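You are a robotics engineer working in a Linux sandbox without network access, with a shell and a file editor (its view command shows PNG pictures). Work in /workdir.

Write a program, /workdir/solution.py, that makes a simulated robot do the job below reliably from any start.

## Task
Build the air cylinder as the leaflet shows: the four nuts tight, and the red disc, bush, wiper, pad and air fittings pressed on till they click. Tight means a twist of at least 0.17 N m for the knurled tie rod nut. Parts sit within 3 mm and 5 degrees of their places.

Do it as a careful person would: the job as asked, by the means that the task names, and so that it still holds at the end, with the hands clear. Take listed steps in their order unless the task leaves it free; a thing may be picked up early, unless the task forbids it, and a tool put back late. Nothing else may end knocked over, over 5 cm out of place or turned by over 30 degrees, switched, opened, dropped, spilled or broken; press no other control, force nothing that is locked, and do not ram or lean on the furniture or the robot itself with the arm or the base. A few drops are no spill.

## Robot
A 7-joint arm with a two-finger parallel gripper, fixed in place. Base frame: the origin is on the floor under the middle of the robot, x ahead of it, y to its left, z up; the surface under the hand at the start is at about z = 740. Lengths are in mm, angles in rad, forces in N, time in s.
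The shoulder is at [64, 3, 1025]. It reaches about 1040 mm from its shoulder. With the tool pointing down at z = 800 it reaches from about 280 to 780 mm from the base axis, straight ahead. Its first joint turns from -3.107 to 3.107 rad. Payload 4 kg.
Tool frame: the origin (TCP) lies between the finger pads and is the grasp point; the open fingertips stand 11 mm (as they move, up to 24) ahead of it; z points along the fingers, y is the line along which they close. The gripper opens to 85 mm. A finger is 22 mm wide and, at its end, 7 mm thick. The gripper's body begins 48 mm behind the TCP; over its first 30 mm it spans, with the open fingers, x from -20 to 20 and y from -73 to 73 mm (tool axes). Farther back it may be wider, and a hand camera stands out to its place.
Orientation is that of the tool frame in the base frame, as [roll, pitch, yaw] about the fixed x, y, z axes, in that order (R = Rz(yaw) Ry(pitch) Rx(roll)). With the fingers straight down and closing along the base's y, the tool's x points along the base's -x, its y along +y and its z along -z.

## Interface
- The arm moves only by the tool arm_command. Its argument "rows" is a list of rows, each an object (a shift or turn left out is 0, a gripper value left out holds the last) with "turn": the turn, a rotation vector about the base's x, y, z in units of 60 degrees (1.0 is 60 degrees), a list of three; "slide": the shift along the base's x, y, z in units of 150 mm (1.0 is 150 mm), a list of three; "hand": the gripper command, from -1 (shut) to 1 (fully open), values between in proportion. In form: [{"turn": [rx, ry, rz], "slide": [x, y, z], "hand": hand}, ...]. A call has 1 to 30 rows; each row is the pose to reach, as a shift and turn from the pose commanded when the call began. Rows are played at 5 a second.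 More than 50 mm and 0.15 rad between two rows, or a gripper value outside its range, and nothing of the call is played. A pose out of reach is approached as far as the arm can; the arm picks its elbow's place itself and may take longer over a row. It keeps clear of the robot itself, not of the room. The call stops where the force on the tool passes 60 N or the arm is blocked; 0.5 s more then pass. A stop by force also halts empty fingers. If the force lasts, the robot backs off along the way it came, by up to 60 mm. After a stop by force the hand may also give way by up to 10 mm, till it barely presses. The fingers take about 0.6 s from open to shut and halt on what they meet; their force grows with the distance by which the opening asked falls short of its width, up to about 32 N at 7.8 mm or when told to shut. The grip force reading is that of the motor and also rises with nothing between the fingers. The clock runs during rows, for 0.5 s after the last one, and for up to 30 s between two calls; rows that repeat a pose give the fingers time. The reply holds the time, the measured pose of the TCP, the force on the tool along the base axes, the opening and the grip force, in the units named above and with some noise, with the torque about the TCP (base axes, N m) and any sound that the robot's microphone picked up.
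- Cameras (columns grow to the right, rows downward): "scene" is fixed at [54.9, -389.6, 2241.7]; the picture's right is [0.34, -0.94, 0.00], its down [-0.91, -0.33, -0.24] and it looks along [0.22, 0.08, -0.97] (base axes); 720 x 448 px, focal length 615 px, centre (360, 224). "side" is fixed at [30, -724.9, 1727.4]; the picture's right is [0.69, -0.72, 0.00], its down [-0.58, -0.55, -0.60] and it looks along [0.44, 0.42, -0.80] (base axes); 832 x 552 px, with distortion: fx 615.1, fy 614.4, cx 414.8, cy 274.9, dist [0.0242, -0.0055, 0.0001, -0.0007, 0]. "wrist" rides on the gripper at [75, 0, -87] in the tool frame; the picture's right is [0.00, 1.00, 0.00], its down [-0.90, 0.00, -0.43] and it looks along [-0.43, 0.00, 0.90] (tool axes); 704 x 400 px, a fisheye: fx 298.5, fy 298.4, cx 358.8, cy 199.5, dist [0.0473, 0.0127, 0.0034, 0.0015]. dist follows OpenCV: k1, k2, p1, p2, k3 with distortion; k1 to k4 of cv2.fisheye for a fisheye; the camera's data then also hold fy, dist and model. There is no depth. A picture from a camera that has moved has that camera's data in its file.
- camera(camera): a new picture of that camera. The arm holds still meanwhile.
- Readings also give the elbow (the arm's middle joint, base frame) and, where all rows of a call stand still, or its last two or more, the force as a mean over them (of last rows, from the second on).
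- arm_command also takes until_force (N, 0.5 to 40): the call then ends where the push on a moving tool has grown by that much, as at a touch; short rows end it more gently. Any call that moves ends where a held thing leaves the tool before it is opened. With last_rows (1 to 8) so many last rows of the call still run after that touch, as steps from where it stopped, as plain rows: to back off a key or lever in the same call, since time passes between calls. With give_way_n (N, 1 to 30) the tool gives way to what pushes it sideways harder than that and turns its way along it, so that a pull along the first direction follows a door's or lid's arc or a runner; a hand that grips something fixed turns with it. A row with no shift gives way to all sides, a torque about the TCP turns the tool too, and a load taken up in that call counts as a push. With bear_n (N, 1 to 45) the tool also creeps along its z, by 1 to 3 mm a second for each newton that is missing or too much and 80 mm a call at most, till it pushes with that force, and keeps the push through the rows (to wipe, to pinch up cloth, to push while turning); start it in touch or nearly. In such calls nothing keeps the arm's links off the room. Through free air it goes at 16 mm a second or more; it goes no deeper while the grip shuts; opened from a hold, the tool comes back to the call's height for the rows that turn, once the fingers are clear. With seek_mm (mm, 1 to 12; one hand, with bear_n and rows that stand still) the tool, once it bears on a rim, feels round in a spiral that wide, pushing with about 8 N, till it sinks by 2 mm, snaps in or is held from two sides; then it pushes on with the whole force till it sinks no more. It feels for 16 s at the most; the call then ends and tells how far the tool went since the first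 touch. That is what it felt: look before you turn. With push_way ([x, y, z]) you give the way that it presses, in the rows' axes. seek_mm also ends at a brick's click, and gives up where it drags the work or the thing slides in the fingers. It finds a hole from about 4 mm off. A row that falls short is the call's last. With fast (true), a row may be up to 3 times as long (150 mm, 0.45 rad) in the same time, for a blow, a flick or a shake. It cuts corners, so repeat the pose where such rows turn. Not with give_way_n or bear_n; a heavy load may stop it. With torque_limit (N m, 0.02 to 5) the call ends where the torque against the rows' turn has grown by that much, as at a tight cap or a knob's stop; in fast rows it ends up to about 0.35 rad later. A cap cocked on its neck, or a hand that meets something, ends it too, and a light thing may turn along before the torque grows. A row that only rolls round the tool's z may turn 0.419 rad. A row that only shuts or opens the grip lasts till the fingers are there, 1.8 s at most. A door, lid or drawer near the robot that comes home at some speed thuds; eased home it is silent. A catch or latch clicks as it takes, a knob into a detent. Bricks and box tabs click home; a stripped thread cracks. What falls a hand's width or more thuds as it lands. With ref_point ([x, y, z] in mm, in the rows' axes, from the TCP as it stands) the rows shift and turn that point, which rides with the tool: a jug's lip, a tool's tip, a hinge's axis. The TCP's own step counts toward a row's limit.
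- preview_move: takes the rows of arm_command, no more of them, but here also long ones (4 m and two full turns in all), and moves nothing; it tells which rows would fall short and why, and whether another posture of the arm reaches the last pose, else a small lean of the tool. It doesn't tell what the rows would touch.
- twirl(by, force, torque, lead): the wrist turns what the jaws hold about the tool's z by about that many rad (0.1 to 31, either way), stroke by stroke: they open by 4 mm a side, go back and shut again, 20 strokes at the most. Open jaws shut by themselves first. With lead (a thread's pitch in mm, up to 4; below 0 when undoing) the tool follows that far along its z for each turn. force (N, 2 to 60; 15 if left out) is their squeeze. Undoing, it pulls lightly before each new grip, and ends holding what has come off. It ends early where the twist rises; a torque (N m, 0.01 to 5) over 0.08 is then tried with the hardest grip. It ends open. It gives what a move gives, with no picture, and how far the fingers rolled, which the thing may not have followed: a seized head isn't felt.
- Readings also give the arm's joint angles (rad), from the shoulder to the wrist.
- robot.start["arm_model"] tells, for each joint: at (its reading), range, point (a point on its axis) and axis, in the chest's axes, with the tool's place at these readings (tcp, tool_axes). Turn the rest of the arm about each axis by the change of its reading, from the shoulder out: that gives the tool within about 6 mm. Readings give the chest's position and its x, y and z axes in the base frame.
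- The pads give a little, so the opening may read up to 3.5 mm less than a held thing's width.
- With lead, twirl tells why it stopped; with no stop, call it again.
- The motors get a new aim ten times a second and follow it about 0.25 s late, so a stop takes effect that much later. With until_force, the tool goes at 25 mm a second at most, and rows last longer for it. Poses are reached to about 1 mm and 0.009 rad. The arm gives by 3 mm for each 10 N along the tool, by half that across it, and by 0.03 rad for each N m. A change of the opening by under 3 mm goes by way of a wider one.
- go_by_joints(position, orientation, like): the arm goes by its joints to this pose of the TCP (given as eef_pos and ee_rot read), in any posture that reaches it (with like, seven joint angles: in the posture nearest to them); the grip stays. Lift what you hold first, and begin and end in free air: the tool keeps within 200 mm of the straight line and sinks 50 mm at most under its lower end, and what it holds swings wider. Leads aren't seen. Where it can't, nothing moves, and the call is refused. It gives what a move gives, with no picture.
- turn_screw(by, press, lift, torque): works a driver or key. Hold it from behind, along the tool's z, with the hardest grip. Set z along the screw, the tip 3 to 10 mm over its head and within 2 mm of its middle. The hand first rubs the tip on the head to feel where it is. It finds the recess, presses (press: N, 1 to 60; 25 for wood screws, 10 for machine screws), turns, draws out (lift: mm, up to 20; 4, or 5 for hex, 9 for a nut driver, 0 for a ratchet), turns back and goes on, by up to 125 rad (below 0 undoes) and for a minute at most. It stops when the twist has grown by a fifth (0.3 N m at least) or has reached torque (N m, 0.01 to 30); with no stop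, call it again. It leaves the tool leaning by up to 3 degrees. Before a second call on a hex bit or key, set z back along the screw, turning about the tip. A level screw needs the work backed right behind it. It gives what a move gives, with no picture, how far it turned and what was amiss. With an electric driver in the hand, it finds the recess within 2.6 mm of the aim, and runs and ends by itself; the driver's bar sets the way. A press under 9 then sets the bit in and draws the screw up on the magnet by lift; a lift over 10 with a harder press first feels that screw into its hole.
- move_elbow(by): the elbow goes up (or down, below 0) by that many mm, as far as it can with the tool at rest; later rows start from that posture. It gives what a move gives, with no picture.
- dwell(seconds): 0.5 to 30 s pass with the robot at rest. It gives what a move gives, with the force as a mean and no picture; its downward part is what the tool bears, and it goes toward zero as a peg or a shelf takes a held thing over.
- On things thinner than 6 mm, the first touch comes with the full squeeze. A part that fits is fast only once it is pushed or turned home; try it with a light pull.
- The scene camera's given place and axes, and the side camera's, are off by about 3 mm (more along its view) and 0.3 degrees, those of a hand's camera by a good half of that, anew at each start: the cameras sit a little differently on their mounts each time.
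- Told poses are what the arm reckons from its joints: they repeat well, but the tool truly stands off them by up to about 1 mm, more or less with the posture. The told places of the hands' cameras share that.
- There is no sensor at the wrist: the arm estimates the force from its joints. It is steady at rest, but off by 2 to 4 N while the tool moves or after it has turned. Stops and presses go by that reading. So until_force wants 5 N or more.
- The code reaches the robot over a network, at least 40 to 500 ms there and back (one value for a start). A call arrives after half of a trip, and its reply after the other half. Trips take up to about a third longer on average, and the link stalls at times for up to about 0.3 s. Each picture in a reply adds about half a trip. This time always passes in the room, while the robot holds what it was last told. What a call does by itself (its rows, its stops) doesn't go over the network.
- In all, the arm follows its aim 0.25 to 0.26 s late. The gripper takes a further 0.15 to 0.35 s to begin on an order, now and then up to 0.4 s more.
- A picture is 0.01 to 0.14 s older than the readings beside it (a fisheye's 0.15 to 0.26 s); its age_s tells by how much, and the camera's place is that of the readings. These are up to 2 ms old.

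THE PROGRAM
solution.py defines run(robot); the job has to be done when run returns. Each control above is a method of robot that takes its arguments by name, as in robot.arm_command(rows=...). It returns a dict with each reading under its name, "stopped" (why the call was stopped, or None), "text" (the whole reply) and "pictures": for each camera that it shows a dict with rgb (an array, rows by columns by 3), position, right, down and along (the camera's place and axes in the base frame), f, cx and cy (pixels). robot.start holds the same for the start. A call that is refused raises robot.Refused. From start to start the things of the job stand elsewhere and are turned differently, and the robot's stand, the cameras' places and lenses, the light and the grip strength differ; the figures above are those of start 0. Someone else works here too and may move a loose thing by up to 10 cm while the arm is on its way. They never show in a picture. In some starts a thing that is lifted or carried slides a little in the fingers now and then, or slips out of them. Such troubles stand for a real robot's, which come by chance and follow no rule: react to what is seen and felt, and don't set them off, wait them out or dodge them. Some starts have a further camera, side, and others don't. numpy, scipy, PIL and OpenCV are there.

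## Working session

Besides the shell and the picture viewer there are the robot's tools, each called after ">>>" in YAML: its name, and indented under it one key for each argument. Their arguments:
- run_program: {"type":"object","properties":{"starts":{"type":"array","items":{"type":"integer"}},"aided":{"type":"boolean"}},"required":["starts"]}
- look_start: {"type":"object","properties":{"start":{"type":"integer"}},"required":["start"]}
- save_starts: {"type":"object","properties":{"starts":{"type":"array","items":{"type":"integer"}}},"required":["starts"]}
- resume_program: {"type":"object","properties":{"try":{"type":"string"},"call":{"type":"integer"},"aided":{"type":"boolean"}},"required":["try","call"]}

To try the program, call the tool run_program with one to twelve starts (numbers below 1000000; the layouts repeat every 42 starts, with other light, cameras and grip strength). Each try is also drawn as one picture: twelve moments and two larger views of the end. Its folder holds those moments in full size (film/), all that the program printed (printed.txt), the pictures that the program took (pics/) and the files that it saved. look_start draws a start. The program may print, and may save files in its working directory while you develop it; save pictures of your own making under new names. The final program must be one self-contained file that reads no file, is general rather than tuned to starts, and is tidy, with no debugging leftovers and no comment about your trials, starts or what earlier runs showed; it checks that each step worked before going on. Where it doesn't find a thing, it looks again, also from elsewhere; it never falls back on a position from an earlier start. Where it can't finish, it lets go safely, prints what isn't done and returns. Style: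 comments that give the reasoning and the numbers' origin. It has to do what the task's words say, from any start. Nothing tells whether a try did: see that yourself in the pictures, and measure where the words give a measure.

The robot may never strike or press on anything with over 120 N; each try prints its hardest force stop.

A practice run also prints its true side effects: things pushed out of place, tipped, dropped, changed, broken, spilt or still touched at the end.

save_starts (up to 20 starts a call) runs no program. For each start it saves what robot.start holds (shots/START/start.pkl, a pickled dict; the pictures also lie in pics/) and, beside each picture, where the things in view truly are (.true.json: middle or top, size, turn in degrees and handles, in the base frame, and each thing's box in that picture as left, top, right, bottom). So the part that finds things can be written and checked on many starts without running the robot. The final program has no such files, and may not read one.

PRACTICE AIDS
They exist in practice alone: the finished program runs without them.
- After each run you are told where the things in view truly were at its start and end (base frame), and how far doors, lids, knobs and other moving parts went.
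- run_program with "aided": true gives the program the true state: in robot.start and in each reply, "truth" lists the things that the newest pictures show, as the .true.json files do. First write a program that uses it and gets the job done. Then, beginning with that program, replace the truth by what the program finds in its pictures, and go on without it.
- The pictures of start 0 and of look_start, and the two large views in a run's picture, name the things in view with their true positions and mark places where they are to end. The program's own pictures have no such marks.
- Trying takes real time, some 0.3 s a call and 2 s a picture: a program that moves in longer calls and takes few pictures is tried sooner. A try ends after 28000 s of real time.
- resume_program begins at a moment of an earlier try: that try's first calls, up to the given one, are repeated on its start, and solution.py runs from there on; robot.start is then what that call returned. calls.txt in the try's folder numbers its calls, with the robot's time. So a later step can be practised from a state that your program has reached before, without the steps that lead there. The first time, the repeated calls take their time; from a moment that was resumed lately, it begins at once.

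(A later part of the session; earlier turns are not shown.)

View /tmp/endfilm.png

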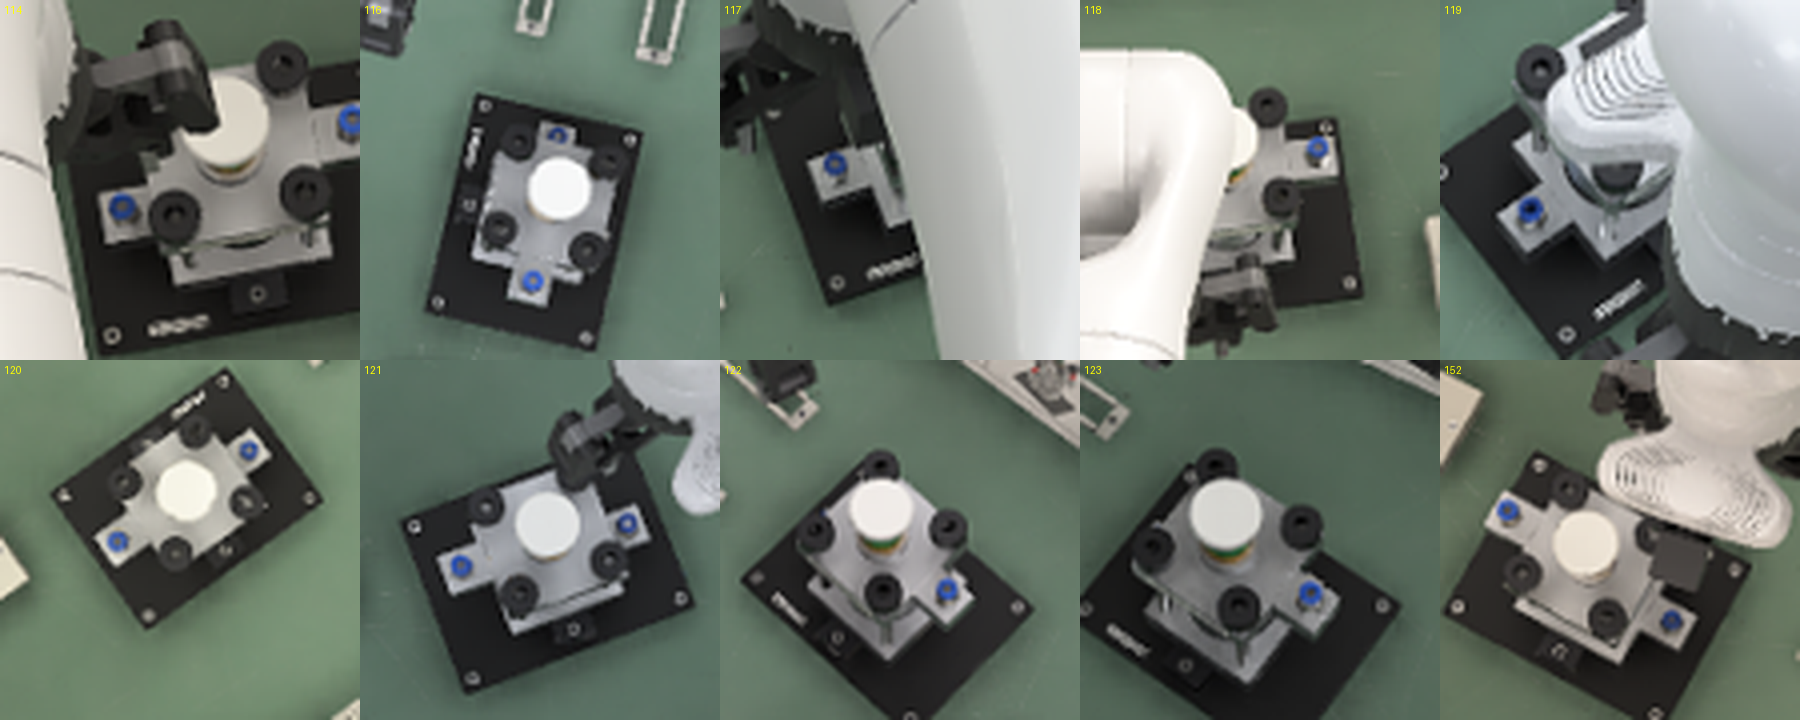

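```bash
cd /workdir && sed -n 1,560p solution.py
```

```text
"""Builds the air cylinder in the leaflet's order, by the hand camera, touch and hearing.

The arm surveys the bench, calibrates its camera on the fixture's screws, and finds each part by
fitting the part's outline to the pictures. A part is looked at again just before it is gripped,
measured in the fingers, and lowered with a force limit. It counts as fitted only once it was heard
to click, felt to rest at its seat, or seen there. One that is moved or slips out is sought again.

Lengths are in mm, angles in rad, forces in N. The measures of the parts, the fixture and the
bench's fittings were triangulated from close pictures; where they stand is found anew each time.
Scores of fits run from 0 to 1. Costs only rank choices against each other.
"""

from collections import Counter
from functools import lru_cache

import cv2
import numpy as np
from scipy import ndimage
from scipy.optimize import least_squares
from scipy.spatial.transform import Rotation

# ---------------------------------------------------------------------------------------------
# Geometry, and the shape of the hand
# ---------------------------------------------------------------------------------------------

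UP = np.array([0.0, 0.0, 1.0])
BENCH = 740.0  # height of the work surface, from the robot's description


def vec(*values):
    return np.array(values, float)


def norm(v):
    return np.linalg.norm(v, axis=-1)


def unit(v):
    v = np.asarray(v, float)
    return v / (norm(v)[..., None] + 1e-12)


def wrap(angle):
    return (angle + np.pi) % (2 * np.pi) - np.pi


def level(angle):
    """The horizontal unit vector(s) with this heading."""
    return np.stack([np.cos(angle), np.sin(angle), np.zeros_like(angle, float)], -1)


def heading(v):
    return np.arctan2(v[1], v[0])


def at_height(p, z):
    return vec(p[0], p[1], z)


def rot(rotvec):
    return cv2.Rodrigues(np.asarray(rotvec, float))[0]


def rotvec_of(matrix):
    return Rotation.from_matrix(matrix).as_rotvec()


def angle_between(a, b):
    return np.arctan2(norm(np.cross(a, b)), np.sum(a * b, -1))


def swing(a, b):
    """The shortest turn from direction a to direction b, as a rotation vector."""
    return unit(np.cross(a, b)) * angle_between(a, b)


def hand_axes(yaw, lean=(0, 0, 0)):
    """Tool axes with the fingers down and the camera toward x, then leant, then turned by yaw."""
    return rot(UP * yaw) @ rot(lean) @ np.diag([1.0, -1.0, -1.0])


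def yaw_and_lean(axes):
    lean = swing(-UP, axes[:, 2])
    yaw = heading((rot(-lean) @ axes)[:, 0])
    return yaw, rot(-UP * yaw) @ lean


def sample(image, uv):
    """Bilinear values of an image at pixel positions of any shape."""
    flat = uv.reshape(-1, 2).astype(np.float32)
    count = len(flat)
    grid = np.resize(flat, (count // 1024 + 1, 1024, 2))  # remap wants sides under 32767
    values = cv2.remap(image, grid, None, cv2.INTER_LINEAR, borderMode=cv2.BORDER_REPLICATE)
    values = values.reshape((-1,) + image.shape[2:])[:count].astype(np.float32)
    return values.reshape(uv.shape[:-1] + image.shape[2:])


class Pose:
    def __init__(self, pos, axes=np.eye(3)):
        self.pos, self.axes = np.asarray(pos, float), axes

    def out(self, points):
        """From this frame to the outer one."""
        return np.asarray(points, float) @ self.axes.T + self.pos

    def into(self, points):
        return (points - self.pos) @ self.axes

    def __mul__(self, inner):
        return Pose(self.out(inner.pos), self.axes @ inner.axes)

    def inverse(self):
        return Pose(-self.pos @ self.axes, self.axes.T)

    def shifted(self, by):
        return Pose(self.pos + by, self.axes)

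    def backed(self, distance):
        return self.shifted(-self.axis * distance)

    def turned(self, turn, about):
        return Pose(about, rot(turn)) * self.shifted(-about)

    def turn_to(self, other):
        return rotvec_of(other.axes @ self.axes.T)

    def toward(self, other, share):
        return Pose(self.pos + (other.pos - self.pos) * share,
                    rot(self.turn_to(other) * share) @ self.axes)

    @property
    def axis(self):
        return self.axes[:, 2]


def standing(pos, axis=UP):
    return Pose(pos, rot(swing(UP, axis)) if axis[2] > -0.999 else np.diag([1.0, -1.0, -1.0]))


class Solid:
    """A box, or a cylinder where only one half width is given, from low to top along its z."""

    def __init__(self, pose, halves, low, top):
        self.pose = pose * Pose(UP * (low + top) / 2)
        self.half = vec(*halves, (top - low) / 2)
        self.size = norm(self.half)

    def gap(self, points):
        """Distance of points from its surface; below 0 inside."""
        p = abs(self.pose.into(points))
        if len(self.half) == 2:
            p = np.stack([np.hypot(p[..., 0], p[..., 1]), p[..., 2]], -1)
        p -= self.half
        return norm(np.maximum(p, 0)) + np.minimum(p.max(-1), 0)

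    def grown(self, sideways, downward):
        return Solid(self.pose, self.half[:-1] + sideways, -self.half[-1] - downward, self.half[-1])


def gap_to(solids, points, most=99.0):
    """Distance of each point from the nearest solid, as far as it is of interest."""
    low, high = points.reshape(-1, 3).min(0), points.reshape(-1, 3).max(0)
    near = [s for s in solids if norm(s.pose.pos - s.pose.pos.clip(low, high)) < s.size + most]
    return np.min([solid.gap(points) for solid in near] + [np.full(points.shape[:-1], most)], 0)


def tip_ahead(opening):
    """How far the fingertips stand ahead of the TCP. They swing on 57.5 mm links, which gives
    the described 11 mm when open and 24 mm when shut."""
    return np.sqrt(57.5 ** 2 - (opening / 2 - 5.5) ** 2) - 33.2


def finger_prisms(opening):
    """The gripper's pieces as (half width in x, outline in y and z), measured in the hand
    camera's pictures: pad, its backing, inner link, middle joint, outer link; then the palm."""
    y, z = opening / 2, tip_ahead(opening)
    one_side = [
        (11.0, [(y, z), (y + 7, z), (y + 7, z - 38), (y, z - 38)]),
        (8.0, [(y + 7, z - 9), (y + 13, z - 11), (y + 13, z - 38), (y + 7, z - 38)]),
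        (14.0, [(y, z - 38), (y + 13, z - 37), (22, -72), (8, -66)]),
        (8.0, [(y + 10, z - 42), (y + 28, z - 45), (y + 28, z - 62), (y + 4, z - 62)]),
        (14.0, [(y + 20, z - 44), (y + 32, z - 45), (71, -78), (56, -78)])]
    prisms = [(w, np.array(o) * [side, 1]) for w, o in one_side for side in (1, -1)]
    return prisms + [(20.0, vec((-25, -52), (25, -52), (40, -78), (-40, -78)))]


@lru_cache(16)
def hand_cloud(opening):
    """Points all over the gripper (7 mm apart), the wrist, the camera and the wrist's housing
    opposite, in the tool's frame."""
    points = [(x, *yz) for half, outline in finger_prisms(opening)
              for x in np.linspace(-half, half, int(half / 3.6) + 2)
              for a, b in zip(outline, np.roll(outline, 1, 0))
              for yz in np.linspace(a, b, int(norm(b - a) / 7) + 1, endpoint=False)]
    points += [42 * level(a * np.pi / 6) - UP * z for a in range(12) for z in range(105, 360, 25)]
    points += [r * level(a * np.pi / 12) - UP * 80 for a in range(24) for r in (26, 34, 42)]
    points += [(x, y, z) for x in range(40, 101, 15) for y in range(-30, 31, 15)
               for z in (-72, -100, -130)]
    points += [(x, y, z) for x in (-45, -60, -75) for y in range(-45, 46, 15)
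               for z in (-133, -150, -170)]
    return vec(*points)


# ---------------------------------------------------------------------------------------------
# The hand camera, and the colours in its pictures
# ---------------------------------------------------------------------------------------------

def ramp(x, zero, one):
    return np.clip((x - zero) / (one - zero), 0, 1)


# Where the description puts the hand camera in the tool's frame (axes: right, down, along).
CAMERA = Pose([75, 0, -87], rot([0, -0.445, 0]) @ rot(UP * np.pi / 2))


class View:
    """A picture of the hand camera (a fisheye) with its place, and the colours in it."""

    def __init__(self, picture, tool, opening, mount, mat):
        self.rgb = np.array(picture["rgb"], np.uint8)
        self.focal = vec(picture["f"], picture["fy"])
        self.centre = vec(picture["cx"], picture["cy"])
        self.lens = np.r_[picture["dist"][::-1], 1.0]
        u, _, vt = np.linalg.svd(np.array([picture[k] for k in ("right", "down", "along")]).T)
        self.told, self.tool = Pose(picture["position"], u @ vt), tool
        carried = tool * CAMERA
        self.offset = np.r_[self.told.pos - carried.pos, rotvec_of(self.told.axes @ carried.axes.T)]
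        self.pos, self.axes = carried.pos, carried.axes
        self._hide_gripper(opening)
        self.remount(mount)
        self.colours = self._sort_colours(mat)

    def remount(self, mount):
        """Corrects the told place: by a shift and a turn in the camera's own axes (six numbers),
        and by its mean offset from the place where the tool's reading puts it (six more)."""
        axes = rot(-mount[9:]) @ self.told.axes
        self.pos = self.told.pos - mount[6:9] + axes @ mount[:3]
        self.axes = axes @ rot(mount[3:6])

    def project(self, points):
        q = (points - self.pos) @ self.axes
        off = np.hypot(q[..., 0], q[..., 1]) + 1e-9
        angle = np.minimum(np.arctan2(off, q[..., 2]), 1.5)
        scale = angle * np.polyval(self.lens, angle * angle) / off
        return q[..., :2] * scale[..., None] * self.focal + self.centre

    def sees(self, uv):
        return sample(self.clear, uv)

    def shows(self, colour, uv):
        """How much (0 to 1) these pixels are of that colour."""
        return sample(self.colours[colour], uv) / 255

    def hide(self, points):
        """Rules out the pixels behind a convex thing."""
        hull = cv2.convexHull(np.round(self.project(points)).astype(np.int32))
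        cv2.fillConvexPoly(self.clear, hull, 0)

    def _hide_gripper(self, opening):
        self.clear = np.zeros(self.rgb.shape[:2], np.uint8)
        cv2.circle(self.clear[2:-2], tuple(int(c) for c in self.centre), 345, 1, -1)  # bright disc
        for half, outline in finger_prisms(opening):
            self.hide(self.tool.out([(x, y, z) for x in (half, -half) for y, z in outline]))
        no_chinks = cv2.morphologyEx(self.clear, cv2.MORPH_OPEN, np.ones((15, 15), np.uint8))
        self.clear = cv2.erode(no_chinks, np.ones((7, 7), np.uint8), borderValue=0)

    def _sort_colours(self, mat):
        """Light and colour cast vary, so tones count from that of the bench's mat."""
        tones = tones_of(self.rgb)
        tones -= tone_near(tones[:, self.clear > 0], mat)[:, None, None]
        return {name: np.uint8(255 * share(*tones)) for name, share in COLOURS.items()}


def tones_of(rgb):
    """Per pixel, the log ratios of red and of blue to green, and the log brightness."""
    r, g, b = cv2.split(np.log(cv2.GaussianBlur(np.array(rgb, np.float32), (0, 0), 0.6) + 10))
    return np.stack([r - g, b - g, g])


def tone_near(tones, guess):
    """The median tone of the lit pixels that have about the guess's tint, if there are enough."""
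    near = (np.hypot(tones[0] - guess[0], tones[1] - guess[1]) < 0.08) & (tones[2] > 4)
    return np.median(tones[:, near], 1) if near.sum() > 500 else guess


def mat_tone(picture):
    """The mat's tone in a picture of the whole bench. Whatever the cast, it is the greenest large
    thing; it differs from the floor mostly in red."""
    tones = tones_of(picture["rgb"])
    lit = tones[:, tones[2] > 4]
    greenness = -lit[0] - 0.5 * lit[1]
    return tone_near(lit, np.median(lit[:, greenness > np.percentile(greenness, 85)], 1))


def greyness(r, b):
    return ramp(r + b, 0.08, 0.2) * ramp(abs(r - b - 0.03), 0.24, 0.14)


def best_nearby(image):
    return cv2.dilate(image, np.ones((7, 7)))


def tint_share(strong, weak, v):
    """A tint bleeds over edges, most of all onto dark ground. This is what is left of it."""
    tint = np.exp(v + strong) - np.exp(v + weak)
    return tint / np.maximum(best_nearby(tint), 0.25)


def yellowness(r, b, v):
    """Yellow pales in bright light, so its edge is put where tint or brightness has fallen half
    way. Where brass glares white, only the patch's fringe tells its colour."""
    yellow = np.maximum(ramp(tint_share(r, b, v), 0.4, 0.6) * ramp(b, -0.05, -0.2),
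                        ramp(v, 0.1, 0.3) * ramp(b, 0.07, 0) * ramp(r - b, 0.1, 0.18))
    glare = v > v.max() - 0.08
    patches, _ = ndimage.label(cv2.dilate(np.uint8(glare), np.ones((5, 5))))
    fringed = np.bincount(patches.ravel(), ((yellow - 0.4) * ~glare).ravel()) > 0
    yellow = np.maximum(yellow, glare & fringed[patches])
    return yellow * ramp(v - best_nearby(np.where(yellow > 0.7, v, -3)), -0.6, -0.25)


# Typical (red, blue, brightness) against the mat: black (.16, .15, -.7), metal and white (.18,
# .14, .4), blue (-.2, .6), brown (.29, .03, -.5), red (1.2, .1), yellow and brass (.3, -.7),
# green (-.46, -.33). The ramps lie about half way between neighbours.
COLOURS = {
    "mat": lambda r, b, v: ramp(np.hypot(r, b), 0.16, 0.08) * ramp(v, -0.9, -0.6),
    "black": lambda r, b, v: np.maximum(greyness(r, b) * ramp(v, -0.15, -0.45),
                                        ramp(v, -0.5, -0.8) * ramp(abs(r - b), 0.24, 0.14)),
    "light": lambda r, b, v: greyness(r, b) * ramp(v, -0.35, -0.05),
    "blue": lambda r, b, v: ramp(b - r, 0.3, 0.6) * ramp(tint_share(b, r, v), 0.2, 0.4),
    "bluish": lambda r, b, v: ramp(b - r, 0.16, 0.42) * ramp(tint_share(b, r, v), 0.2, 0.4),
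    "brown": lambda r, b, v: (ramp(r - b, 0.09, 0.19) * ramp(v, -0.05, -0.3) * ramp(r, 0.6, 0.45)
                              * ramp(b, -0.2, -0.1)),
    "red": lambda r, b, v: ramp(r, 0.4, 0.75) * ramp(b, -0.35, -0.2),
    "yellow": yellowness,
    "brass": lambda r, b, v: np.maximum(yellowness(r, b, v),
                                        ramp(r - b, 0.45, 0.8) * ramp(b, -0.05, -0.2)),
    "green": lambda r, b, v: ramp(r - 0.1 * v, -0.12, -0.3) * ramp(b, -0.05, -0.18),
}


# ---------------------------------------------------------------------------------------------
# The arm
# ---------------------------------------------------------------------------------------------

class Setback(Exception):
    """A step did not go as meant; the caller may put things right and try again."""


class Defeat(Exception):
    """The job can't be finished."""


class Arm:
    """Moves by poses. `tool` is the measured pose. Rows count from the commanded one, which the
    robot doesn't tell; it is kept here as `aim`, and learnt anew after every stop."""

    def __init__(self, robot):
        self.robot = robot
        self.opening_asked = 85.0
        self.snaps = self.pops = 0  # how often a part was heard to click home, and to spring off
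        self._take(robot.start)
        self._forget_aim()
        model = robot.start["arm_model"]
        points = np.array(model["point"]) + robot.start["chest position"]
        self.shoulder = at_height(points[0], points[1][2])
        self.upper = norm(points[3] - points[1])
        self.fore = norm(points[5] - points[3])
        self.hand = norm(np.array(model["tcp"]) - model["point"][5])
        self.limits = np.array(model["range"])

    def _take(self, reply):
        self.tool = Pose(reply["eef_pos"], Rotation.from_euler("xyz", reply["ee_rot"]).as_matrix())
        self.elbow, self.joints = np.array(reply["elbow"], float), reply["joint angles"]
        self.opening = reply["opening"]
        self.stopped = reply["stopped"] or ""

    def _forget_aim(self):
        self.aim, self.agreed = self.tool, 0

    def _learn_aim(self):
        """Free moves end up to 0.6 mm off at random, so their running mean is the aim's error."""
        self.agreed = 1 if norm(self.tool.pos - self.aim.pos) > 1.6 else min(self.agreed + 1, 6)
        self.aim = self.aim.toward(self.tool, 1 / self.agreed)

    def call(self, control, **arguments):
        try:
            reply = getattr(self.robot, control)(**arguments)
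        except self.robot.Refused as refusal:
            raise Setback(f"the robot refused a move: {refusal}")
        if control != "camera":
            self._take(reply)
        heard = reply.get("heard") or ""
        self.snaps += heard.count("snap")
        self.pops += heard.count("pop")
        return reply

    def wrist(self, pose):
        return pose.out(-UP * self.hand)

    def links(self, pose):
        """Points along the middle of the arm's outer part. The arm places its elbow itself, so
        that is taken as anywhere from straight up to nearly level on either side."""
        wrist = self.wrist(pose)
        way, span = unit(wrist - self.shoulder), norm(wrist - self.shoulder)
        along = min(self.upper, (span ** 2 + self.upper ** 2 - self.fore ** 2) / (2 * span))
        up = unit(UP - way * way[2]) * np.sqrt(self.upper ** 2 - along ** 2)
        swings = [rot(way * a) @ up for a in np.linspace(-1.3, 1.3, 9)]
        elbows = self.shoulder + along * way + swings
        return np.r_[np.linspace((self.shoulder + elbows) / 2, elbows, 4),
                     np.linspace(elbows, wrist, 6)]

    def usual_joints(self, pose):
        """Joint angles with the elbow straight up."""
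        wrist = self.wrist(pose) - self.shoulder
        a, b, d = self.upper, self.fore, norm(wrist)
        bend = np.arccos(np.clip((d * d - a * a - b * b) / (2 * a * b), -1, 1))
        lift = angle_between(wrist, UP) - np.arctan2(b * np.sin(bend), a + b * np.cos(bend))
        forearm = rot(UP * heading(wrist)) @ rot([0, lift + bend, 0])
        m = forearm.T @ pose.axes @ np.diag([-1, -1, 1])
        return vec(heading(wrist), lift, 0, bend, -np.arctan2(m[1, 2], m[0, 2]),
                   np.arccos(np.clip(m[2, 2], -1, 1)), -np.arctan2(m[2, 1], -m[2, 0]))

    def posture(self, pose, margin=0.12):
        """The usual joint angles, or None where the pose is out of reach. So is one with the
        wrist nearly straight, because it may then bend over to its wrong side."""
        joints = self.usual_joints(pose)
        near = norm(self.wrist(pose) - self.shoulder) < self.upper + self.fore - 80 * margin
        inside = (joints > self.limits[:, 0] + margin) & (joints < self.limits[:, 1] - margin)
        return joints if near and inside.all() and joints[5] > 0.3 else None

    def eased(self, way):
        """A leaning hand that swings through the outward direction takes the wrist through
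        straight. Where that threatens, the hand leans less in the middle of its way."""
        steps = np.arange(len(way))
        middle = np.minimum(np.minimum(steps, steps[::-1]) / 4, 1)
        for share in (0, 0.35, 0.7, 1):
            poses = [pose.turned(swing(pose.axis, -UP) * share * part, pose.pos)
                     for pose, part in zip(way, middle)]
            roll, bend = np.array([self.usual_joints(pose)[4:6] for pose in poses]).T
            if np.maximum(bend * np.cos(roll), abs(bend * np.sin(roll))).min() > 0.35:
                break
        return poses

    def bearing(self, pos):
        return heading(pos - self.shoulder)

    def radius(self, pos):
        return norm((pos - self.shoulder)[..., :2])

    def polar(self, bearing, radius, z):
        return at_height(self.shoulder + radius * level(bearing), z)

    def play(self, poses, opening=None, **options):
        """Sends poses as rows, 30 to a call. False if a call was stopped or fell short."""
        if opening is not None:
            self.opening_asked = float(np.clip(opening, 0, 85))
        for first in range(0, len(poses), 30):
            batch = poses[first:first + 30]
            rows = [{"slide": ((pose.pos - self.aim.pos) / 150).tolist(),
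                     "turn": (self.aim.turn_to(pose) / (np.pi / 3)).tolist(),
                     "hand": self.opening_asked / 42.5 - 1} for pose in batch]
            reply = self.call("arm_command", rows=rows, **options)
            self.aim = batch[-1]
            if self.stopped or "out of reach" in reply["text"]:
                self._forget_aim()
                return False
        return True

    def line(self, end, step=45.0, start=None):
        """Poses along a straight line; a row may be 50 mm and 0.15 rad long at most."""
        start = start or self.aim
        count = int(max(norm(end.pos - start.pos) / step, norm(start.turn_to(end)) / 0.14)) + 1
        return [start.toward(end, (k + 1) / count) for k in range(count)]

    def coordinates(self, pose):
        """Bearing, radius, height, yaw and lean. The yaw lies within half a turn of the outward
        direction, as the last joint's range does, so no way between two crosses its end."""
        yaw, lean = yaw_and_lean(pose.axes)
        outward = self.bearing(self.wrist(pose))
        return vec(self.bearing(pose.pos), self.radius(pose.pos), pose.pos[2],
                   wrap(yaw - outward) + outward, *lean)

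    def turning(self, pose):
        """How far the wrist must roll to get to a pose."""
        return abs(self.coordinates(pose)[3] - self.coordinates(self.aim)[3])

    def arc(self, end, start=None):
        """Poses round the robot's axis."""
        a, b = self.coordinates(start or self.aim), self.coordinates(end)
        d = b - a
        length = norm(vec(d[0] * max(a[1], b[1]), d[1], d[2]))
        count = int(max(length / 42, (abs(d[3]) + norm(d[4:])) / 0.135)) + 1
        return [Pose(self.polar(*c[:3]), hand_axes(c[3], c[4:]))
                for c in np.linspace(a, b, count + 1)[1:]]

    def follow(self, poses, opening=None):
        """Plays a way through free air and rests at its end, so that a picture may follow."""
        if not self.play(poses + poses[-1:], opening):
            raise Setback(f"the arm did not get through ({self.stopped or 'out of reach'})")
        self._learn_aim()

    def move(self, pose, step=45.0, opening=None):
        self.follow(self.line(pose, step), opening)

    def settle(self, pose):
        """The arm ignores errors under 0.6 mm. So a pose is taken anew, a little higher or
        lower each time, until it is hit closely enough sideways."""
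        for attempt in range(6):
            if norm((pose.pos - self.tool.pos)[:2]) < 0.35 + 0.03 * attempt:
                break
            self.move(pose.shifted(UP * (2.0, 0.0, 1.5, -0.5)[attempt % 4]))

    def set_opening(self, opening):
        self.play([self.aim] * 2, opening)

    def touch(self, pose, force=6, step=5.0):
        """Moves slowly toward a pose; True if it met something on the way. The force reading is
        off by up to 4 N in motion, so 6 N is the lightest sure touch."""
        met = not self.play(self.line(pose, step), until_force=force)
        if "left the tool" in self.stopped:
            raise Setback("the part slipped out of the fingers")
        return met

    def feel_for_hole(self, axes):
        """Dabs a part that has met a rim down on spots round about; True once it sinks or is
        caught. Rims are chamfered, so the search starts afresh round each spot that is deeper.
        Aimed 3 mm too deep, the arm pushes with 5 N. Sliding would wrench the rod sideways, and
        some 7 N at its end spring the bush."""
        best, misses = Pose(self.tool.pos, axes), 0
        for count in range(60):
            misses += 1
            spot = best.shifted(0.6 * misses ** 0.5 * level(2.4 * count))  # a sunflower's pattern
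            lifted = Pose(at_height(self.tool.pos, spot.pos[2] + 2.5), axes)
            free = self.play([lifted] + [spot.shifted(UP * z) for z in (2.5, 1, -3, -3)])
            deeper = best.pos[2] - self.tool.pos[2]
            if deeper > 1.8 or not free or norm((self.tool.pos - spot.pos)[:2]) > 2:
                return True
            if deeper > 0.25:
                best, misses = Pose(self.tool.pos, axes), 0
        return False

    def straighten(self, pose):
        """Goes to a pose by the joints, so that the arm ends in its usual posture. False where
        the robot finds no way; the work can go on all the same, with less reach."""
        try:
            self.call("go_by_joints", position=pose.pos.tolist(),
                      orientation=Rotation.from_matrix(pose.axes).as_euler("xyz").tolist(),
                      like=self.usual_joints(pose).tolist())
        except Setback:
            return False
        self._forget_aim()
        return True

    def twirl(self, **arguments):
        self.call("twirl", **arguments)
        self._forget_aim()
        self.opening_asked = self.opening


# ---------------------------------------------------------------------------------------------
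```

```bash
cd /workdir && sed -n 560,1100p solution.py
```

```text
# ---------------------------------------------------------------------------------------------
# The parts' shapes, and fitting them to pictures
# ---------------------------------------------------------------------------------------------

def circle(radius, z, centre=(0, 0)):
    """Points and tangents round a level circle."""
    angles = np.linspace(0, 2 * np.pi, int(16 + 1.3 * radius), endpoint=False)
    return level(angles) * radius + vec(*centre, z), level(angles + np.pi / 2)


def stretch(a, b):
    """Points and tangents along a straight edge, short of its corners."""
    count = int(norm(b - a) / 4) + 1
    return a + np.outer((np.arange(count) + 0.5) / count, b - a), np.tile(unit(b - a), (count, 1))


class Shape:
    """A turned part as it is to be fitted: bands (top, radius, colour of the faces, colour of
    the side) from its foot at z = 0 up. Polished sides mirror the room and have no colour.
    grip is the band that the fingers hold; tips is the height of their ends then."""

    round = True

    def __init__(self, name, bands, bore, grip, tips, count=1):
        self.name, self.bore, self.tips, self.count = name, bore, tips, count
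        self.bands = [(low, *band) for low, band in zip([0] + [b[0] for b in bands], bands)]
        self.height = bands[-1][0]
        self.radius = max(band[1] for band in bands)
        self.grip, self.width = self.bands[grip][:2], 2 * bands[grip][1]
        self.balance = np.average([(low + top) / 2 for low, top, *_ in self.bands], weights=[
            (top - low) * (r * r - bore * bore) for low, top, r, _, _ in self.bands])
        self.flat = self.height < 10
        self.stubby = self.round and 10 < self.height < 40  # it may land any way up
        self.cloud = np.concatenate([circle(radius, z)[0] for low, top, radius, _, _ in self.bands
                                     for z in np.linspace(low, top, int((top - low) / 8) + 2)])

    def hollow(self, radius):
        """The bore in the band with this radius. Rings are chamfered alike inside and outside."""
        return self.bore + (self.radius - radius) * self.flat

    def edges(self, eye):
        found = []
        for low, top, radius, _, _ in self.bands:
            found += [circle(r, z) for r in (radius, self.hollow(radius)) for z in (low, top) if r]
            if norm(eye[:2]) > 1.5 * radius:
                for side in (1, -1):
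                    p = radius * level(heading(eye) + side * np.arccos(radius / norm(eye[:2])))
                    found.append(stretch(p + UP * low, p + UP * top))
        return found

    def surfaces(self, eye, rays, shrink):
        """Per surface: the distance along each ray, whether the ray meets it, and its colour."""
        a, b = np.sum(rays[:, :2] ** 2, 1) + 1e-12, rays[:, :2] @ eye[:2]
        for low, top, radius, face, side in self.bands:
            bore = self.bore and self.hollow(radius) + shrink
            low, top, radius = low + shrink, top - shrink, radius - shrink
            for z in (low, top):
                t = (z - eye[2]) / (rays[:, 2] + 1e-12)
                r = norm(eye[:2] + rays[:, :2] * t[:, None])
                yield t, (r <= radius) & (r >= bore), face
            for r, sign, colour in ((radius, -1, side), (bore, 1, side if self.flat else "")):
                root = b * b - a * (eye[:2] @ eye[:2] - r * r)
                t = (sign * np.sqrt(np.maximum(root, 0)) - b) / a
                z = eye[2] + t * rays[:, 2]
                yield t, (root > 0) & (z > low) & (z < top), colour

    def cast(self, eye, points, shrink=0.0):
        """Distance and colour ("air" for none) of what is first met toward each point."""
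        depth, seen = np.full(len(points), np.inf), np.full(len(points), "air", "U6")
        for t, met, colour in self.surfaces(eye, unit(points - eye), shrink):
            nearer = met & (t > 0) & (t < depth)
            depth[nearer], seen[nearer] = t[nearer], colour
        return depth, seen

    def outline(self, eye):
        """The edges seen from eye: points, the way across each, the colours ahead and behind."""
        points, along = map(np.concatenate, zip(*self.edges(eye)))
        across = unit(np.cross(along, points - eye))
        keep = self.cast(eye, points, 0.1)[0] > norm(points - eye) - 0.05
        points, across = points[keep], across[keep]
        return (points, across, self.cast(eye, points + 1.2 * across)[1],
                self.cast(eye, points - 1.2 * across)[1])

    def when_lying(self, colours):
        """On its side, brass has dark stripes, and steel mirrors the ceiling in its flanks and
        the mat in its faces."""
        polished = not all(band[4] for band in self.bands)
        changes = {"yellow": "brass", **({"": "light", "light": ""} if polished else {"": "brass"})}
        return np.select([colours == old for old in changes], list(changes.values()), colours)

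    def lowest(self, axis):
        """Height of the lowest point over the origin when the part's axis points this way."""
        sine = np.hypot(axis[0], axis[1])
        return min(z * axis[2] - radius * sine for low, top, radius, _, _ in self.bands
                   for z in (low, top))

    def resting(self, spot, axis=UP):
        """The pose with this axis in which its middle is over spot and it rests at that height."""
        return standing(at_height(spot - axis * self.height / 2, spot[2] - self.lowest(axis)), axis)

    def attitudes(self):
        """Its axis in each way that it can rest: upright, on its side, on its head."""
        if self is SEAL or not self.round:
            return [UP]
        if self.flat:
            return [UP, vec(1, 0, 0)]
        lying = min((vec(np.sin(a), 0, np.cos(a)) for a in np.radians(np.arange(65, 106))),
                    key=lambda axis: self.balance * axis[2] - self.lowest(axis))
        return [UP, lying] + [-UP] * self.stubby

    def solids(self, pose):
        return [Solid(pose, [radius], low, top) for low, top, radius, _, _ in self.bands]


class Cord(Shape):
    """An O-ring: its outline runs at the cord's radius from its middle circle."""

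    def outline(self, eye):
        half = self.height / 2
        middle, along = circle(self.radius - half, half)
        across = unit(np.cross(along, middle - eye))
        across = np.r_[across, -across]
        return (np.r_[middle, middle] - half * across, across, np.full(len(across), "black"),
                np.full(len(across), "air"))


class Plate(Shape):
    """A level face with holes, given by its corners; bands may stand on it."""

    round = False

    def __init__(self, corners, holes, face, *arguments):
        super().__init__(*arguments)
        self.corners, self.holes, self.face = np.array(corners, float), holes, face
        self.cloud = np.concatenate([points for points, _ in self.edges(UP)] + [self.cloud])

    def edges(self, eye):
        corners = [at_height(c, self.face) for c in self.corners]
        return (super().edges(eye) + [circle(r, self.face, (x, y)) for x, y, r in self.holes]
                + [stretch(a, b) for a, b in zip(corners, corners[1:] + corners[:1])])

    def surfaces(self, eye, rays, shrink):
        yield from super().surfaces(eye, rays, shrink)
        t = (self.face - shrink - eye[2]) / (rays[:, 2] + 1e-12)
        x, y = (eye[:2] + rays[:, :2] * t[:, None]).T
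        met = np.zeros(len(t), bool)
        for a, b in zip(self.corners, np.roll(self.corners, 1, 0)):
            met ^= ((a[1] > y) != (b[1] > y)) & (x < a[0])  # all edges run along x or y
        for hole_x, hole_y, r in self.holes:
            met &= np.hypot(x - hole_x, y - hole_y) > r
        yield t, met, "light"

    def solids(self, pose):
        return super().solids(pose) + [Solid(pose, (40, 40), 6, self.face),
                                       Solid(pose * Pose([55, 0, 0]), (15, 13), 6, self.face)]


def ring(name, colour, outside, bore, height, chamfer=1):
    """A ring by its diameters. It is gripped with the fingertips just clear of its foot."""
    narrow = outside / 2 - chamfer
    bands = [(chamfer, narrow), (height - chamfer, outside / 2), (height, narrow)]
    return Shape(name, [(*band, colour, colour) for band in bands], bore / 2, 1, 0.8)


TIE_RODS = [(30, 30), (-30, -30), (30, -30), (-30, 30)]  # crosswise, the order of tightening
PORT = 58.0  # from the cylinder's axis to the port in either lug

SEAL = Cord("barrel seal", [(4, 29, "black", "black")], 25, 0, 0.2)
ROD = Shape("piston rod", [(15, 6, "", ""), (21, 24.5, "light", ""), (33, 13.8, "light", ""),
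                           (122, 8, "", ""), (137, 4.8, "light", "")], 0, 3, 97)
BLUE = ring("piston seal", "blue", 49, 28.2, 8)
BROWN = ring("sensor ring", "brown", 46, 28.8, 6, 0.7)
RED = ring("retaining disc", "red", 49, 16.4, 8, 1.5)
YELLOW = ring("cushion ring", "yellow", 34, 16.6, 6, 0.8)
BARREL = Shape("cylinder barrel", [(64, 28, "light", "")], 25, 0, 54)
HEAD = Plate([(-40, -40), (40, -40), (40, -13), (70, -13), (70, 13), (40, 13), (40, 40), (-40, 40)],
             [(x, y, 4.7) for x, y in TIE_RODS] + [(PORT, 0, 5.2), (0, 0, 11)], 24,
             "cylinder head", [(24, 16.7, "", ""), (36, 16.7, "light", "light")], 12, 1, 25.5)
NUT = Shape("tie rod nut", [(9, 8.2, "black", "black"), (22.6, 12, "black", "black")], 0, 1, 14.5,
            count=4)
BUSH = Shape("rod bush", [(16, 10.8, "yellow", "yellow"), (24, 14, "yellow", "yellow")], 8.3, 1, 17)
WIPER = ring("rod wiper ring", "green", 27.4, 16.8, 8, 1.8)
PAD = Shape("pressure pad", [(18, 13.5, "black", "black"), (24, 20, "light", "light")], 0, 1, 12)
FITTING = Shape("air fitting", [(9, 4.5, "yellow", "yellow"), (16, 7.8, "", ""), (25, 7, "", ""),
                                (29, 6.5, "bluish", "bluish")], 0, 2, 17, count=2)
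FITTING.balance = 15  # its upper end is light, so it lies level on its hexagon


def seen_outline(shape, pose, view):
    """A part's outline in a view, and how far inside each edge its colour begins. Lying, its
    polished sides mirror the ceiling only where they face upward."""
    points, across, *sides = shape.outline(pose.into(view.pos))
    inset = np.zeros(len(points))
    if abs(pose.axis[2]) < 0.5:
        flank = (abs(across[:, 2]) < 0.02) & ((sides[0] == "") != (sides[1] == ""))
        inset = 0.3 * norm(points[:, :2]) * flank
        sides = [shape.when_lying(side) for side in sides]
    return points, across, inset, *sides


def likeness(shape, pose, views, shifts=np.zeros((1, 3)), cluttered=False):
    """For each shift of the pose, how well (up to 1) the part's colours end at its outline.
    Before a cluttered ground, which may have the same colour, a step in brightness will do."""
    total, seen, count = np.zeros(len(shifts)), np.zeros(len(shifts)), 0
    for view in views:
        points, across, inset, ahead, behind = seen_outline(shape, pose, view)
        step = max(1.0, 1.4 * norm(view.pos - pose.pos) / view.focal[0])  # past the blur
        for colour in (set(ahead) | set(behind)) & set(COLOURS):
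            side = (ahead == colour).astype(float) - (behind == colour)
            own = side != 0
            if own.any():
                inside, outside = (
                    view.project(pose.out((points + across * (side * by)[:, None])[own])
                                 + shifts[:, None]) for by in (step + inset, -step))
                clear = view.sees(inside) * view.sees(outside)
                ends = 1 - view.shows(colour, outside)
                if cluttered:
                    contrast = norm(sample(view.rgb, inside) - sample(view.rgb, outside))
                    ends = np.maximum(ends, 0.8 * ramp(contrast, 20, 70))
                total += np.sum(clear * view.shows(colour, inside) * ends, 1)
                seen += clear.sum(1)
                count += own.sum()
    return total / np.maximum(seen, 0.4 * count + 1e-9)


def standing_nut(shape, pose):
    return shape is NUT and abs(pose.axis[2]) > 0.98


def socket_shows(nut, views, reach=2):
    """A nut's outline is much alike any way up, so the hole in its upper end is sought, within
    reach. That is about a third as bright as the face round it."""
    span = range(-reach, reach + 1)
    shifts = vec(*[(x, y, 0) for x in span for y in span])[:, None]
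    rounds = [circle(radius, NUT.height * (nut.axis[2] > 0))[0] + shifts for radius in (2, 8)]
    for view in views:
        socket, face = (sample(view.rgb, view.project(nut.out(p))).mean(-1) + 10 for p in rounds)
        if np.any(socket.mean(1) < 0.75 * np.percentile(face, 25, 1)):
            return True
    return False


def best_guess(shape, guesses, shifts, views, cluttered=False):
    scores = np.array([likeness(shape, guess, views, shifts, cluttered) for guess in guesses])
    guess, shift = np.unravel_index(scores.argmax(), scores.shape)
    return guesses[guess].shifted(shifts[shift])


def trace_edges(shape, pose, view, reach):
    """Seeks each edge of the outline within reach pixels. Gives the part's points, where they
    are seen, the direction across the edge (out of the part), and how clear the edge is."""
    points, across, _, ahead, behind = seen_outline(shape, pose, view)
    swap = ~np.isin(behind, list(COLOURS))
    across = np.where(swap[:, None], -across, across)
    inner, outer = np.where(swap, ahead, behind), np.where(swap, behind, ahead)
    uv = view.project(pose.out(points))
    normal = unit(view.project(pose.out(points + 0.1 * across)) - uv)
    steps = np.arange(-reach - 1, reach + 1.01, 0.25)
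    line = uv[:, None] + steps[:, None] * normal[:, None]
    slope = norm(ndimage.gaussian_filter1d(sample(view.rgb, line), 2.5, 1, order=1, mode="nearest"))
    liking = np.tile(np.exp(-(steps / reach) ** 2), (len(uv), 1))
    for colour in set(inner) & set(COLOURS):
        own = (inner == colour) & (outer != colour)
        shift = 1.5 * normal[own, None]
        liking[own] *= 0.15 + ramp(view.shows(colour, line[own] - shift)
                                   - view.shows(colour, line[own] + shift), 0, 0.7)
    peaks = (slope[:, 4:-4] >= slope[:, 3:-5]) & (slope[:, 4:-4] > slope[:, 5:-3])
    merit = (slope * liking)[:, 4:-4] * peaks
    best, rows = merit.argmax(1) + 4, np.arange(len(uv))
    before, peak, after = (slope[rows, best + k] for k in (-1, 0, 1))
    offset = steps[best] + 0.125 * (after - before) / np.maximum(2 * peak - before - after, 1e-6)
    weight = ramp(merit.max(1), 0.3, 2.0) * view.sees(line[:, 0]) * view.sees(line[:, -1])
    weight *= np.where(np.isin(inner, list(COLOURS)) & (inner != outer), 1.0, 0.25)
    keep = weight > 0.05
    return points[keep], (uv + offset[:, None] * normal)[keep], normal[keep], weight[keep]


def refine(shape, pose, views, spread=(20, 20, 20), tilt=1.0, reaches=(4, 2.5, 1.5),
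           axes=np.eye(3)):
    """Fits a pose to the edges in the views. spread (mm, along the axes) and tilt (rad) tell how
    far it may be off. Chamfers and blur make outlines a little thinner; that is fitted along."""
    middle = pose.out(UP * shape.height / 2)
    known = vec(*spread, *np.broadcast_to(tilt, 2), 1e-3 if shape.round else 1.0, 0.5)

    def moved(x):
        return pose.turned(pose.axes @ x[3:6], middle).shifted(axes @ x[:3])

    def misses(x):
        at, found = moved(x), []
        for view, (points, uv, normal, weight) in zip(views, traces):
            miss = np.sum((view.project(at.out(points)) - uv) * normal, 1) + x[6]
            found.append(weight * miss / np.sqrt(0.25 + miss * miss))  # stray edges count little
        return np.concatenate(found + [x / known])

    x = np.zeros(7)
    for reach in reaches:
        traces = [trace_edges(shape, moved(x), view, reach) for view in views]
        x = least_squares(misses, x, x_scale=np.minimum(known, [1, 1, 1, .05, .05, .05, 1]),
                          max_nfev=15).x
    return moved(x)


# ---------------------------------------------------------------------------------------------
# Charts of the bench, and finding things in them
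# ---------------------------------------------------------------------------------------------

class Chart:
    """The views laid together into plans of the bench, one per colour and height."""

    RES = 2.0  # mm per cell; the finest thing to be found, the barrel's rim, is 3 mm wide

    def __init__(self, views, frame, half):
        self.views, self.frame = views, frame
        spans = [np.arange(-h, h + 1, self.RES) for h in half]
        self.points = frame.out(np.stack(np.meshgrid(*spans, [0.0], indexing="ij"), -1)[:, :, 0])
        self._plans = {}

    def plan(self, colour, z):
        """Each cell takes its colour from the views that show it most steeply."""
        if z not in self._plans:
            sums = np.zeros((len(COLOURS) + 1,) + self.points.shape[:2], np.float32)
            points = self.points + UP * z
            for view in self.views:
                steep = unit(view.pos - points)[..., 2]
                cells = np.nonzero(steep > 0.5)
                uv = view.project(points[cells])
                clear = sample(cv2.erode(view.clear, np.ones((13, 13))), uv) > 0
                (rows, columns), uv = np.array(cells)[:, clear], uv[clear]
                shares = np.array([view.shows(name, uv) for name in COLOURS] + [view.sees(uv)])
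                sums[:, rows, columns] += shares * (2 * steep[rows, columns]) ** 14
            self._plans[z] = dict(zip(COLOURS, sums[:-1] / (sums[-1] + 0.01)))
        return self._plans[z][colour]

    def match(self, pattern, size, z, yaw):
        """Per cell, how well (up to 1) a pattern fits there. pattern maps points within size of
        its origin to a list of (colour, where it is, where it is not)."""
        span = np.arange(-int(size / self.RES), int(size / self.RES) + 1) * self.RES
        points = np.stack(np.meshgrid(span, span, [0.0], indexing="ij"), -1).reshape(-1, 3)
        layers = pattern(points @ rot(UP * yaw))
        return sum(cv2.filter2D(self.plan(colour, z), -1,
                                (on / on.sum() - off / off.sum()).reshape(len(span), -1),
                                borderType=cv2.BORDER_CONSTANT)
                   for colour, on, off in layers) / len(layers)

    def best(self, pattern, size, z, yaws, where=True):
        """The score and the pose of the best fit of a pattern."""
        found = []
        for yaw in yaws:
            score = self.match(pattern, size, z, yaw) * where
            cell = np.unravel_index(score.argmax(), score.shape)
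            found.append((score[cell], self.pose(cell, yaw)))
        return max(found, key=lambda fit: fit[0])

    def pose(self, cell, yaw):
        return Pose(self.points[cell].copy(), self.frame.axes @ rot(UP * yaw))


def within(points, half_x, half_y, centre=(0, 0)):
    return (abs(points[..., 0] - centre[0]) < half_x) & (abs(points[..., 1] - centre[1]) < half_y)


def fixture_pattern(p):
    """The cylinder's bright base, with its lug, on the fixture's black plate."""
    base = within(p, 40, 40) | within(p, 13, 15, (0, 55))
    plate = within(p, 64, 84)
    return [("black", plate & ~base, within(p, 80, 100) & ~plate), ("light", base, plate & ~base)]


def rail_pattern(p):
    """A bright, open frame on which rings may lie."""
    frame = within(p, 12, 123) & ~within(p, 7, 111)
    return [("light", frame, within(p, 19, 135) & ~frame)]


def block_pattern(p):
    return [("light", within(p, 30, 112), within(p, 38, 124) & ~within(p, 30, 112))]


def leaflet_pattern(p):
    """Its lower edge, along y, with the bench's mat before it and past its ends."""
    sheet = within(p, 6, 212, (6, 0))
    return [("mat", within(p, 12, 240) & ~sheet, sheet)]


def part_pattern(shape, pose):
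    """How a part at this pose looks from far above."""
    def pattern(p):
        seen = shape.cast(pose.into(UP * 1e4), pose.into(p))[1]
        seen = seen.reshape(int(len(p) ** 0.5), -1)
        if abs(pose.axis[2]) < 0.5:
            seen = shape.when_lying(seen)
        return [(colour, seen == colour, (seen != colour) & (seen != "")
                 & ndimage.binary_dilation(seen == colour, iterations=3))
                for colour in COLOURS if np.sum(seen == colour) > 8]
    return pattern


def sightings(chart, shape, axis, where):
    """Rough poses at which the chart shows something like the part resting with this axis."""
    pose = shape.resting(np.zeros(3), axis)
    low, top, radius, _, _ = max(shape.bands[::-1], key=lambda band: band[2] * bool(band[3]))
    lying = abs(axis[2]) < 0.5
    z = 24 if shape is HEAD else (pose.out(UP * shape.height / 2)[2] if lying else
                                  max(pose.out(UP * low)[2], pose.out(UP * top)[2]))
    z = min((8, 16, 24, 64), key=lambda h: abs(h - z - 0.1))  # few heights, so plans are shared
    count = 1 if shape.round and not lying else 48 if shape in (HEAD, ROD) else 16
    yaws = np.arange(count) * 2 * np.pi / count
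    size = 80 if shape is HEAD else np.hypot(shape.radius, lying * shape.height / 2) + 8
    score, best_yaw = np.zeros((2,) + where.shape)
    for yaw in yaws:
        match = chart.match(part_pattern(shape, pose), size, z, yaw) * where
        score, best_yaw = np.maximum(match, score), np.where(match > score, yaw, best_yaw)
    peaks = np.argwhere((score == ndimage.maximum_filter(score, 9)) & (score > 0.2))
    peaks = sorted(map(tuple, peaks), key=lambda cell: -score[cell])
    return [(score[cell], chart.pose(cell, best_yaw[cell]) * pose) for cell in peaks]


# ---------------------------------------------------------------------------------------------
# The fixture, and the hand camera's true place
# ---------------------------------------------------------------------------------------------

# The fixture's frame has its origin on the bench under the cylinder's axis and y toward the base's
# port. Its measures, like those of the parts, were triangulated from close pictures.
SCREWS = vec(*[(x, y, 12.6) for x in (56, -56) for y in (76, -76)])


def find_screw(view, near, reach):
    """Pixel of the bright ring of a screw head (8 mm, with a 3.4 mm socket), or None."""
    res = 0.25
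    span = np.arange(-reach - 7, reach + 7.01, res)
    grid = near + np.stack([*np.meshgrid(span, span), np.zeros((len(span),) * 2)], -1)
    r = np.hypot(*np.mgrid[-28:29, -28:29]) * res
    ring = cv2.GaussianBlur(((r > 1.7) & (r < 4)).astype(np.float32), (0, 0), 3)
    match = cv2.matchTemplate(sample(view.rgb, view.project(grid)).mean(2), ring,
                              cv2.TM_CCOEFF_NORMED)
    _, best, _, (col, row) = cv2.minMaxLoc(match)
    labels, _ = ndimage.label(match > best - 0.05)
    row, col = ndimage.center_of_mass((match - best + 0.05) * (labels == labels[row, col]))
    uv = view.project(near + vec(col * res - reach, row * res - reach, 0))
    return uv if best > 0.82 and view.sees(uv) > 0.5 else None


def calibrate(views, fixture, mount, height_known):
    """Fits the fixture's pose and the camera's mount to the plate's screws in several views."""
    x = np.r_[fixture.pos, rotvec_of(fixture.axes), mount[:6]]
    start = np.r_[fixture.pos, 0, 0, x[5], np.zeros(6)]
    # Spreads of what is known beforehand; the mount's are those of the robot's description.
    spread = vec(20, 20, 0.02 if height_known else 2, 0.002, 0.002, 1, 3, 3, 3, *[0.004] * 3)
    for reach in (10, 3):
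        found = []
        for view in views:
            view.remount(np.r_[x[6:], mount[6:]])
            for screw in SCREWS:
                uv = find_screw(view, Pose(x[:3], rot(x[3:6])).out(screw), reach)
                if uv is not None:
                    found.append((view, screw, uv))

        def misses(x):
            for view in views:
                view.remount(np.r_[x[6:], mount[6:]])
            pose = Pose(x[:3], rot(x[3:6]))
            pixels = [(view.project(pose.out(screw)) - uv) / 0.25 for view, screw, uv in found]
            return np.concatenate(pixels + [(x - start) / spread])

        fit = least_squares(misses, x, loss="soft_l1", x_scale=np.minimum(spread, 1))
        x = fit.x
    good = int((norm(fit.fun[:-12].reshape(-1, 2)) < 3).sum())
    return Pose(x[:3], rot(x[3:6])), np.r_[x[6:], mount[6:]], good


# ---------------------------------------------------------------------------------------------
# What is where on the bench
# ---------------------------------------------------------------------------------------------

# Large parts first: what lies inside one of them (a dark bore, say) is not a nut.
PARTS = [HEAD, BARREL, PAD, ROD, RED, BLUE, BROWN, BUSH, YELLOW, WIPER, SEAL, NUT, FITTING]
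# Level shifts that cover the error of a chart, about two of its cells.
NUDGES = vec(*[(x, y, 0) for x in range(-4, 5) for y in range(-4, 5)]) * 1.2


class Item:
    """A loose part: its pose, how well that fits, and the views that showed it."""

    def __init__(self, shape, pose, views):
        self.shape, self.pose, self.views = shape, pose, views
        self.score = likeness(shape, pose, views)[0]
        self.middle = pose.out(UP * shape.height / 2)
        self.solids = shape.solids(pose)
        self.lying = abs(pose.axis[2]) < 0.5

    def overturned(self):
        return self.pose.turned(vec(np.pi, 0, 0), self.middle)

    def grips(self, lean):
        """Tool poses that hold the part across its axis, leant so far about the closing line."""
        shape, axis, (low, top) = self.shape, self.pose.axis, self.shape.grip
        across = unit(np.cross(UP, axis)) if abs(axis[2]) < 0.999 else self.pose.axes[:, 0]
        # Each hold: a height on the axis, how far the tips sink past it, and the closing line.
        if self.lying:
            down = np.cross(across, axis)
            holds = [(height, min(shape.width / 2 - 1.2, 14), across * side) for side in (1, -1)
                     for height in {(shape.tips + top) / 2,
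                                    *np.clip(shape.balance + vec(0, 8, 16), low + 3, top - 3)}]
            if shape is NUT:  # as long as it is wide, so it can be got out of a nook by its ends
                holds += [(top / 2, sink, axis * side) for side in (1, -1) for sink in (8, -2)]
        else:
            down = -axis * np.sign(axis[2])
            hold = (top, top - shape.tips) if axis[2] > 0 else (low, top - low - 1)
            holds = [(*hold, rot(axis * k * np.pi / 12) @ across) for k in range(24)]
        # A leaning fingertip has one corner deepest. It goes so far past the part's middle that
        # the pad is centred on the part at 0.3 of the way up from there.
        corner, turn = vec(-11 * np.sign(lean), 0, tip_ahead(shape.width)), rot([0, lean, 0])
        for height, sink, closing in holds:
            past = lean and np.clip(0.3 * sink / np.tan(2 * lean), -10, 10)
            axes = np.column_stack([np.cross(closing, down), closing, down])
            yield (Pose(self.pose.out(UP * height), axes)
                   * Pose(vec(-past, 0, sink) - turn @ corner, turn))


def best_views(views, shape, pose, count=3):
    """The nearest views that show most of a part."""
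    points = pose.out(shape.cloud)
    showing = [view for view in views if view.sees(view.project(points)).mean() > 0.9]
    return sorted(showing, key=lambda view: norm(view.pos - pose.pos))[:count]


class Bench:
    """The fixed things, as solids, and the loose parts."""

    def __init__(self, fixture, views):
        self.fixture, self.z = fixture, fixture.pos[2]
        self.items, self.built, self.refuted = [], {}, []
        self.first_items, self.first_views = [], []
        chart = self.chart(views)
        cells = fixture.into(chart.points)
        # Rails and block are screwed on square to the fixture; the leaflet's stand is not.
        rail = chart.best(rail_pattern, 140, 8, [0])[1]
        other = chart.best(rail_pattern, 140, 8, [0], abs(rail.into(chart.points)[..., 0]) > 40)[1]
        block = chart.best(block_pattern, 135, 24, [0], within(cells, 150, 500))[1]
        self.leaflet = chart.best(leaflet_pattern, 245, 4, np.arange(-0.45, 0.46, 0.025),
                                  within(cells, 130, 300, (220, 0)))[1]
```

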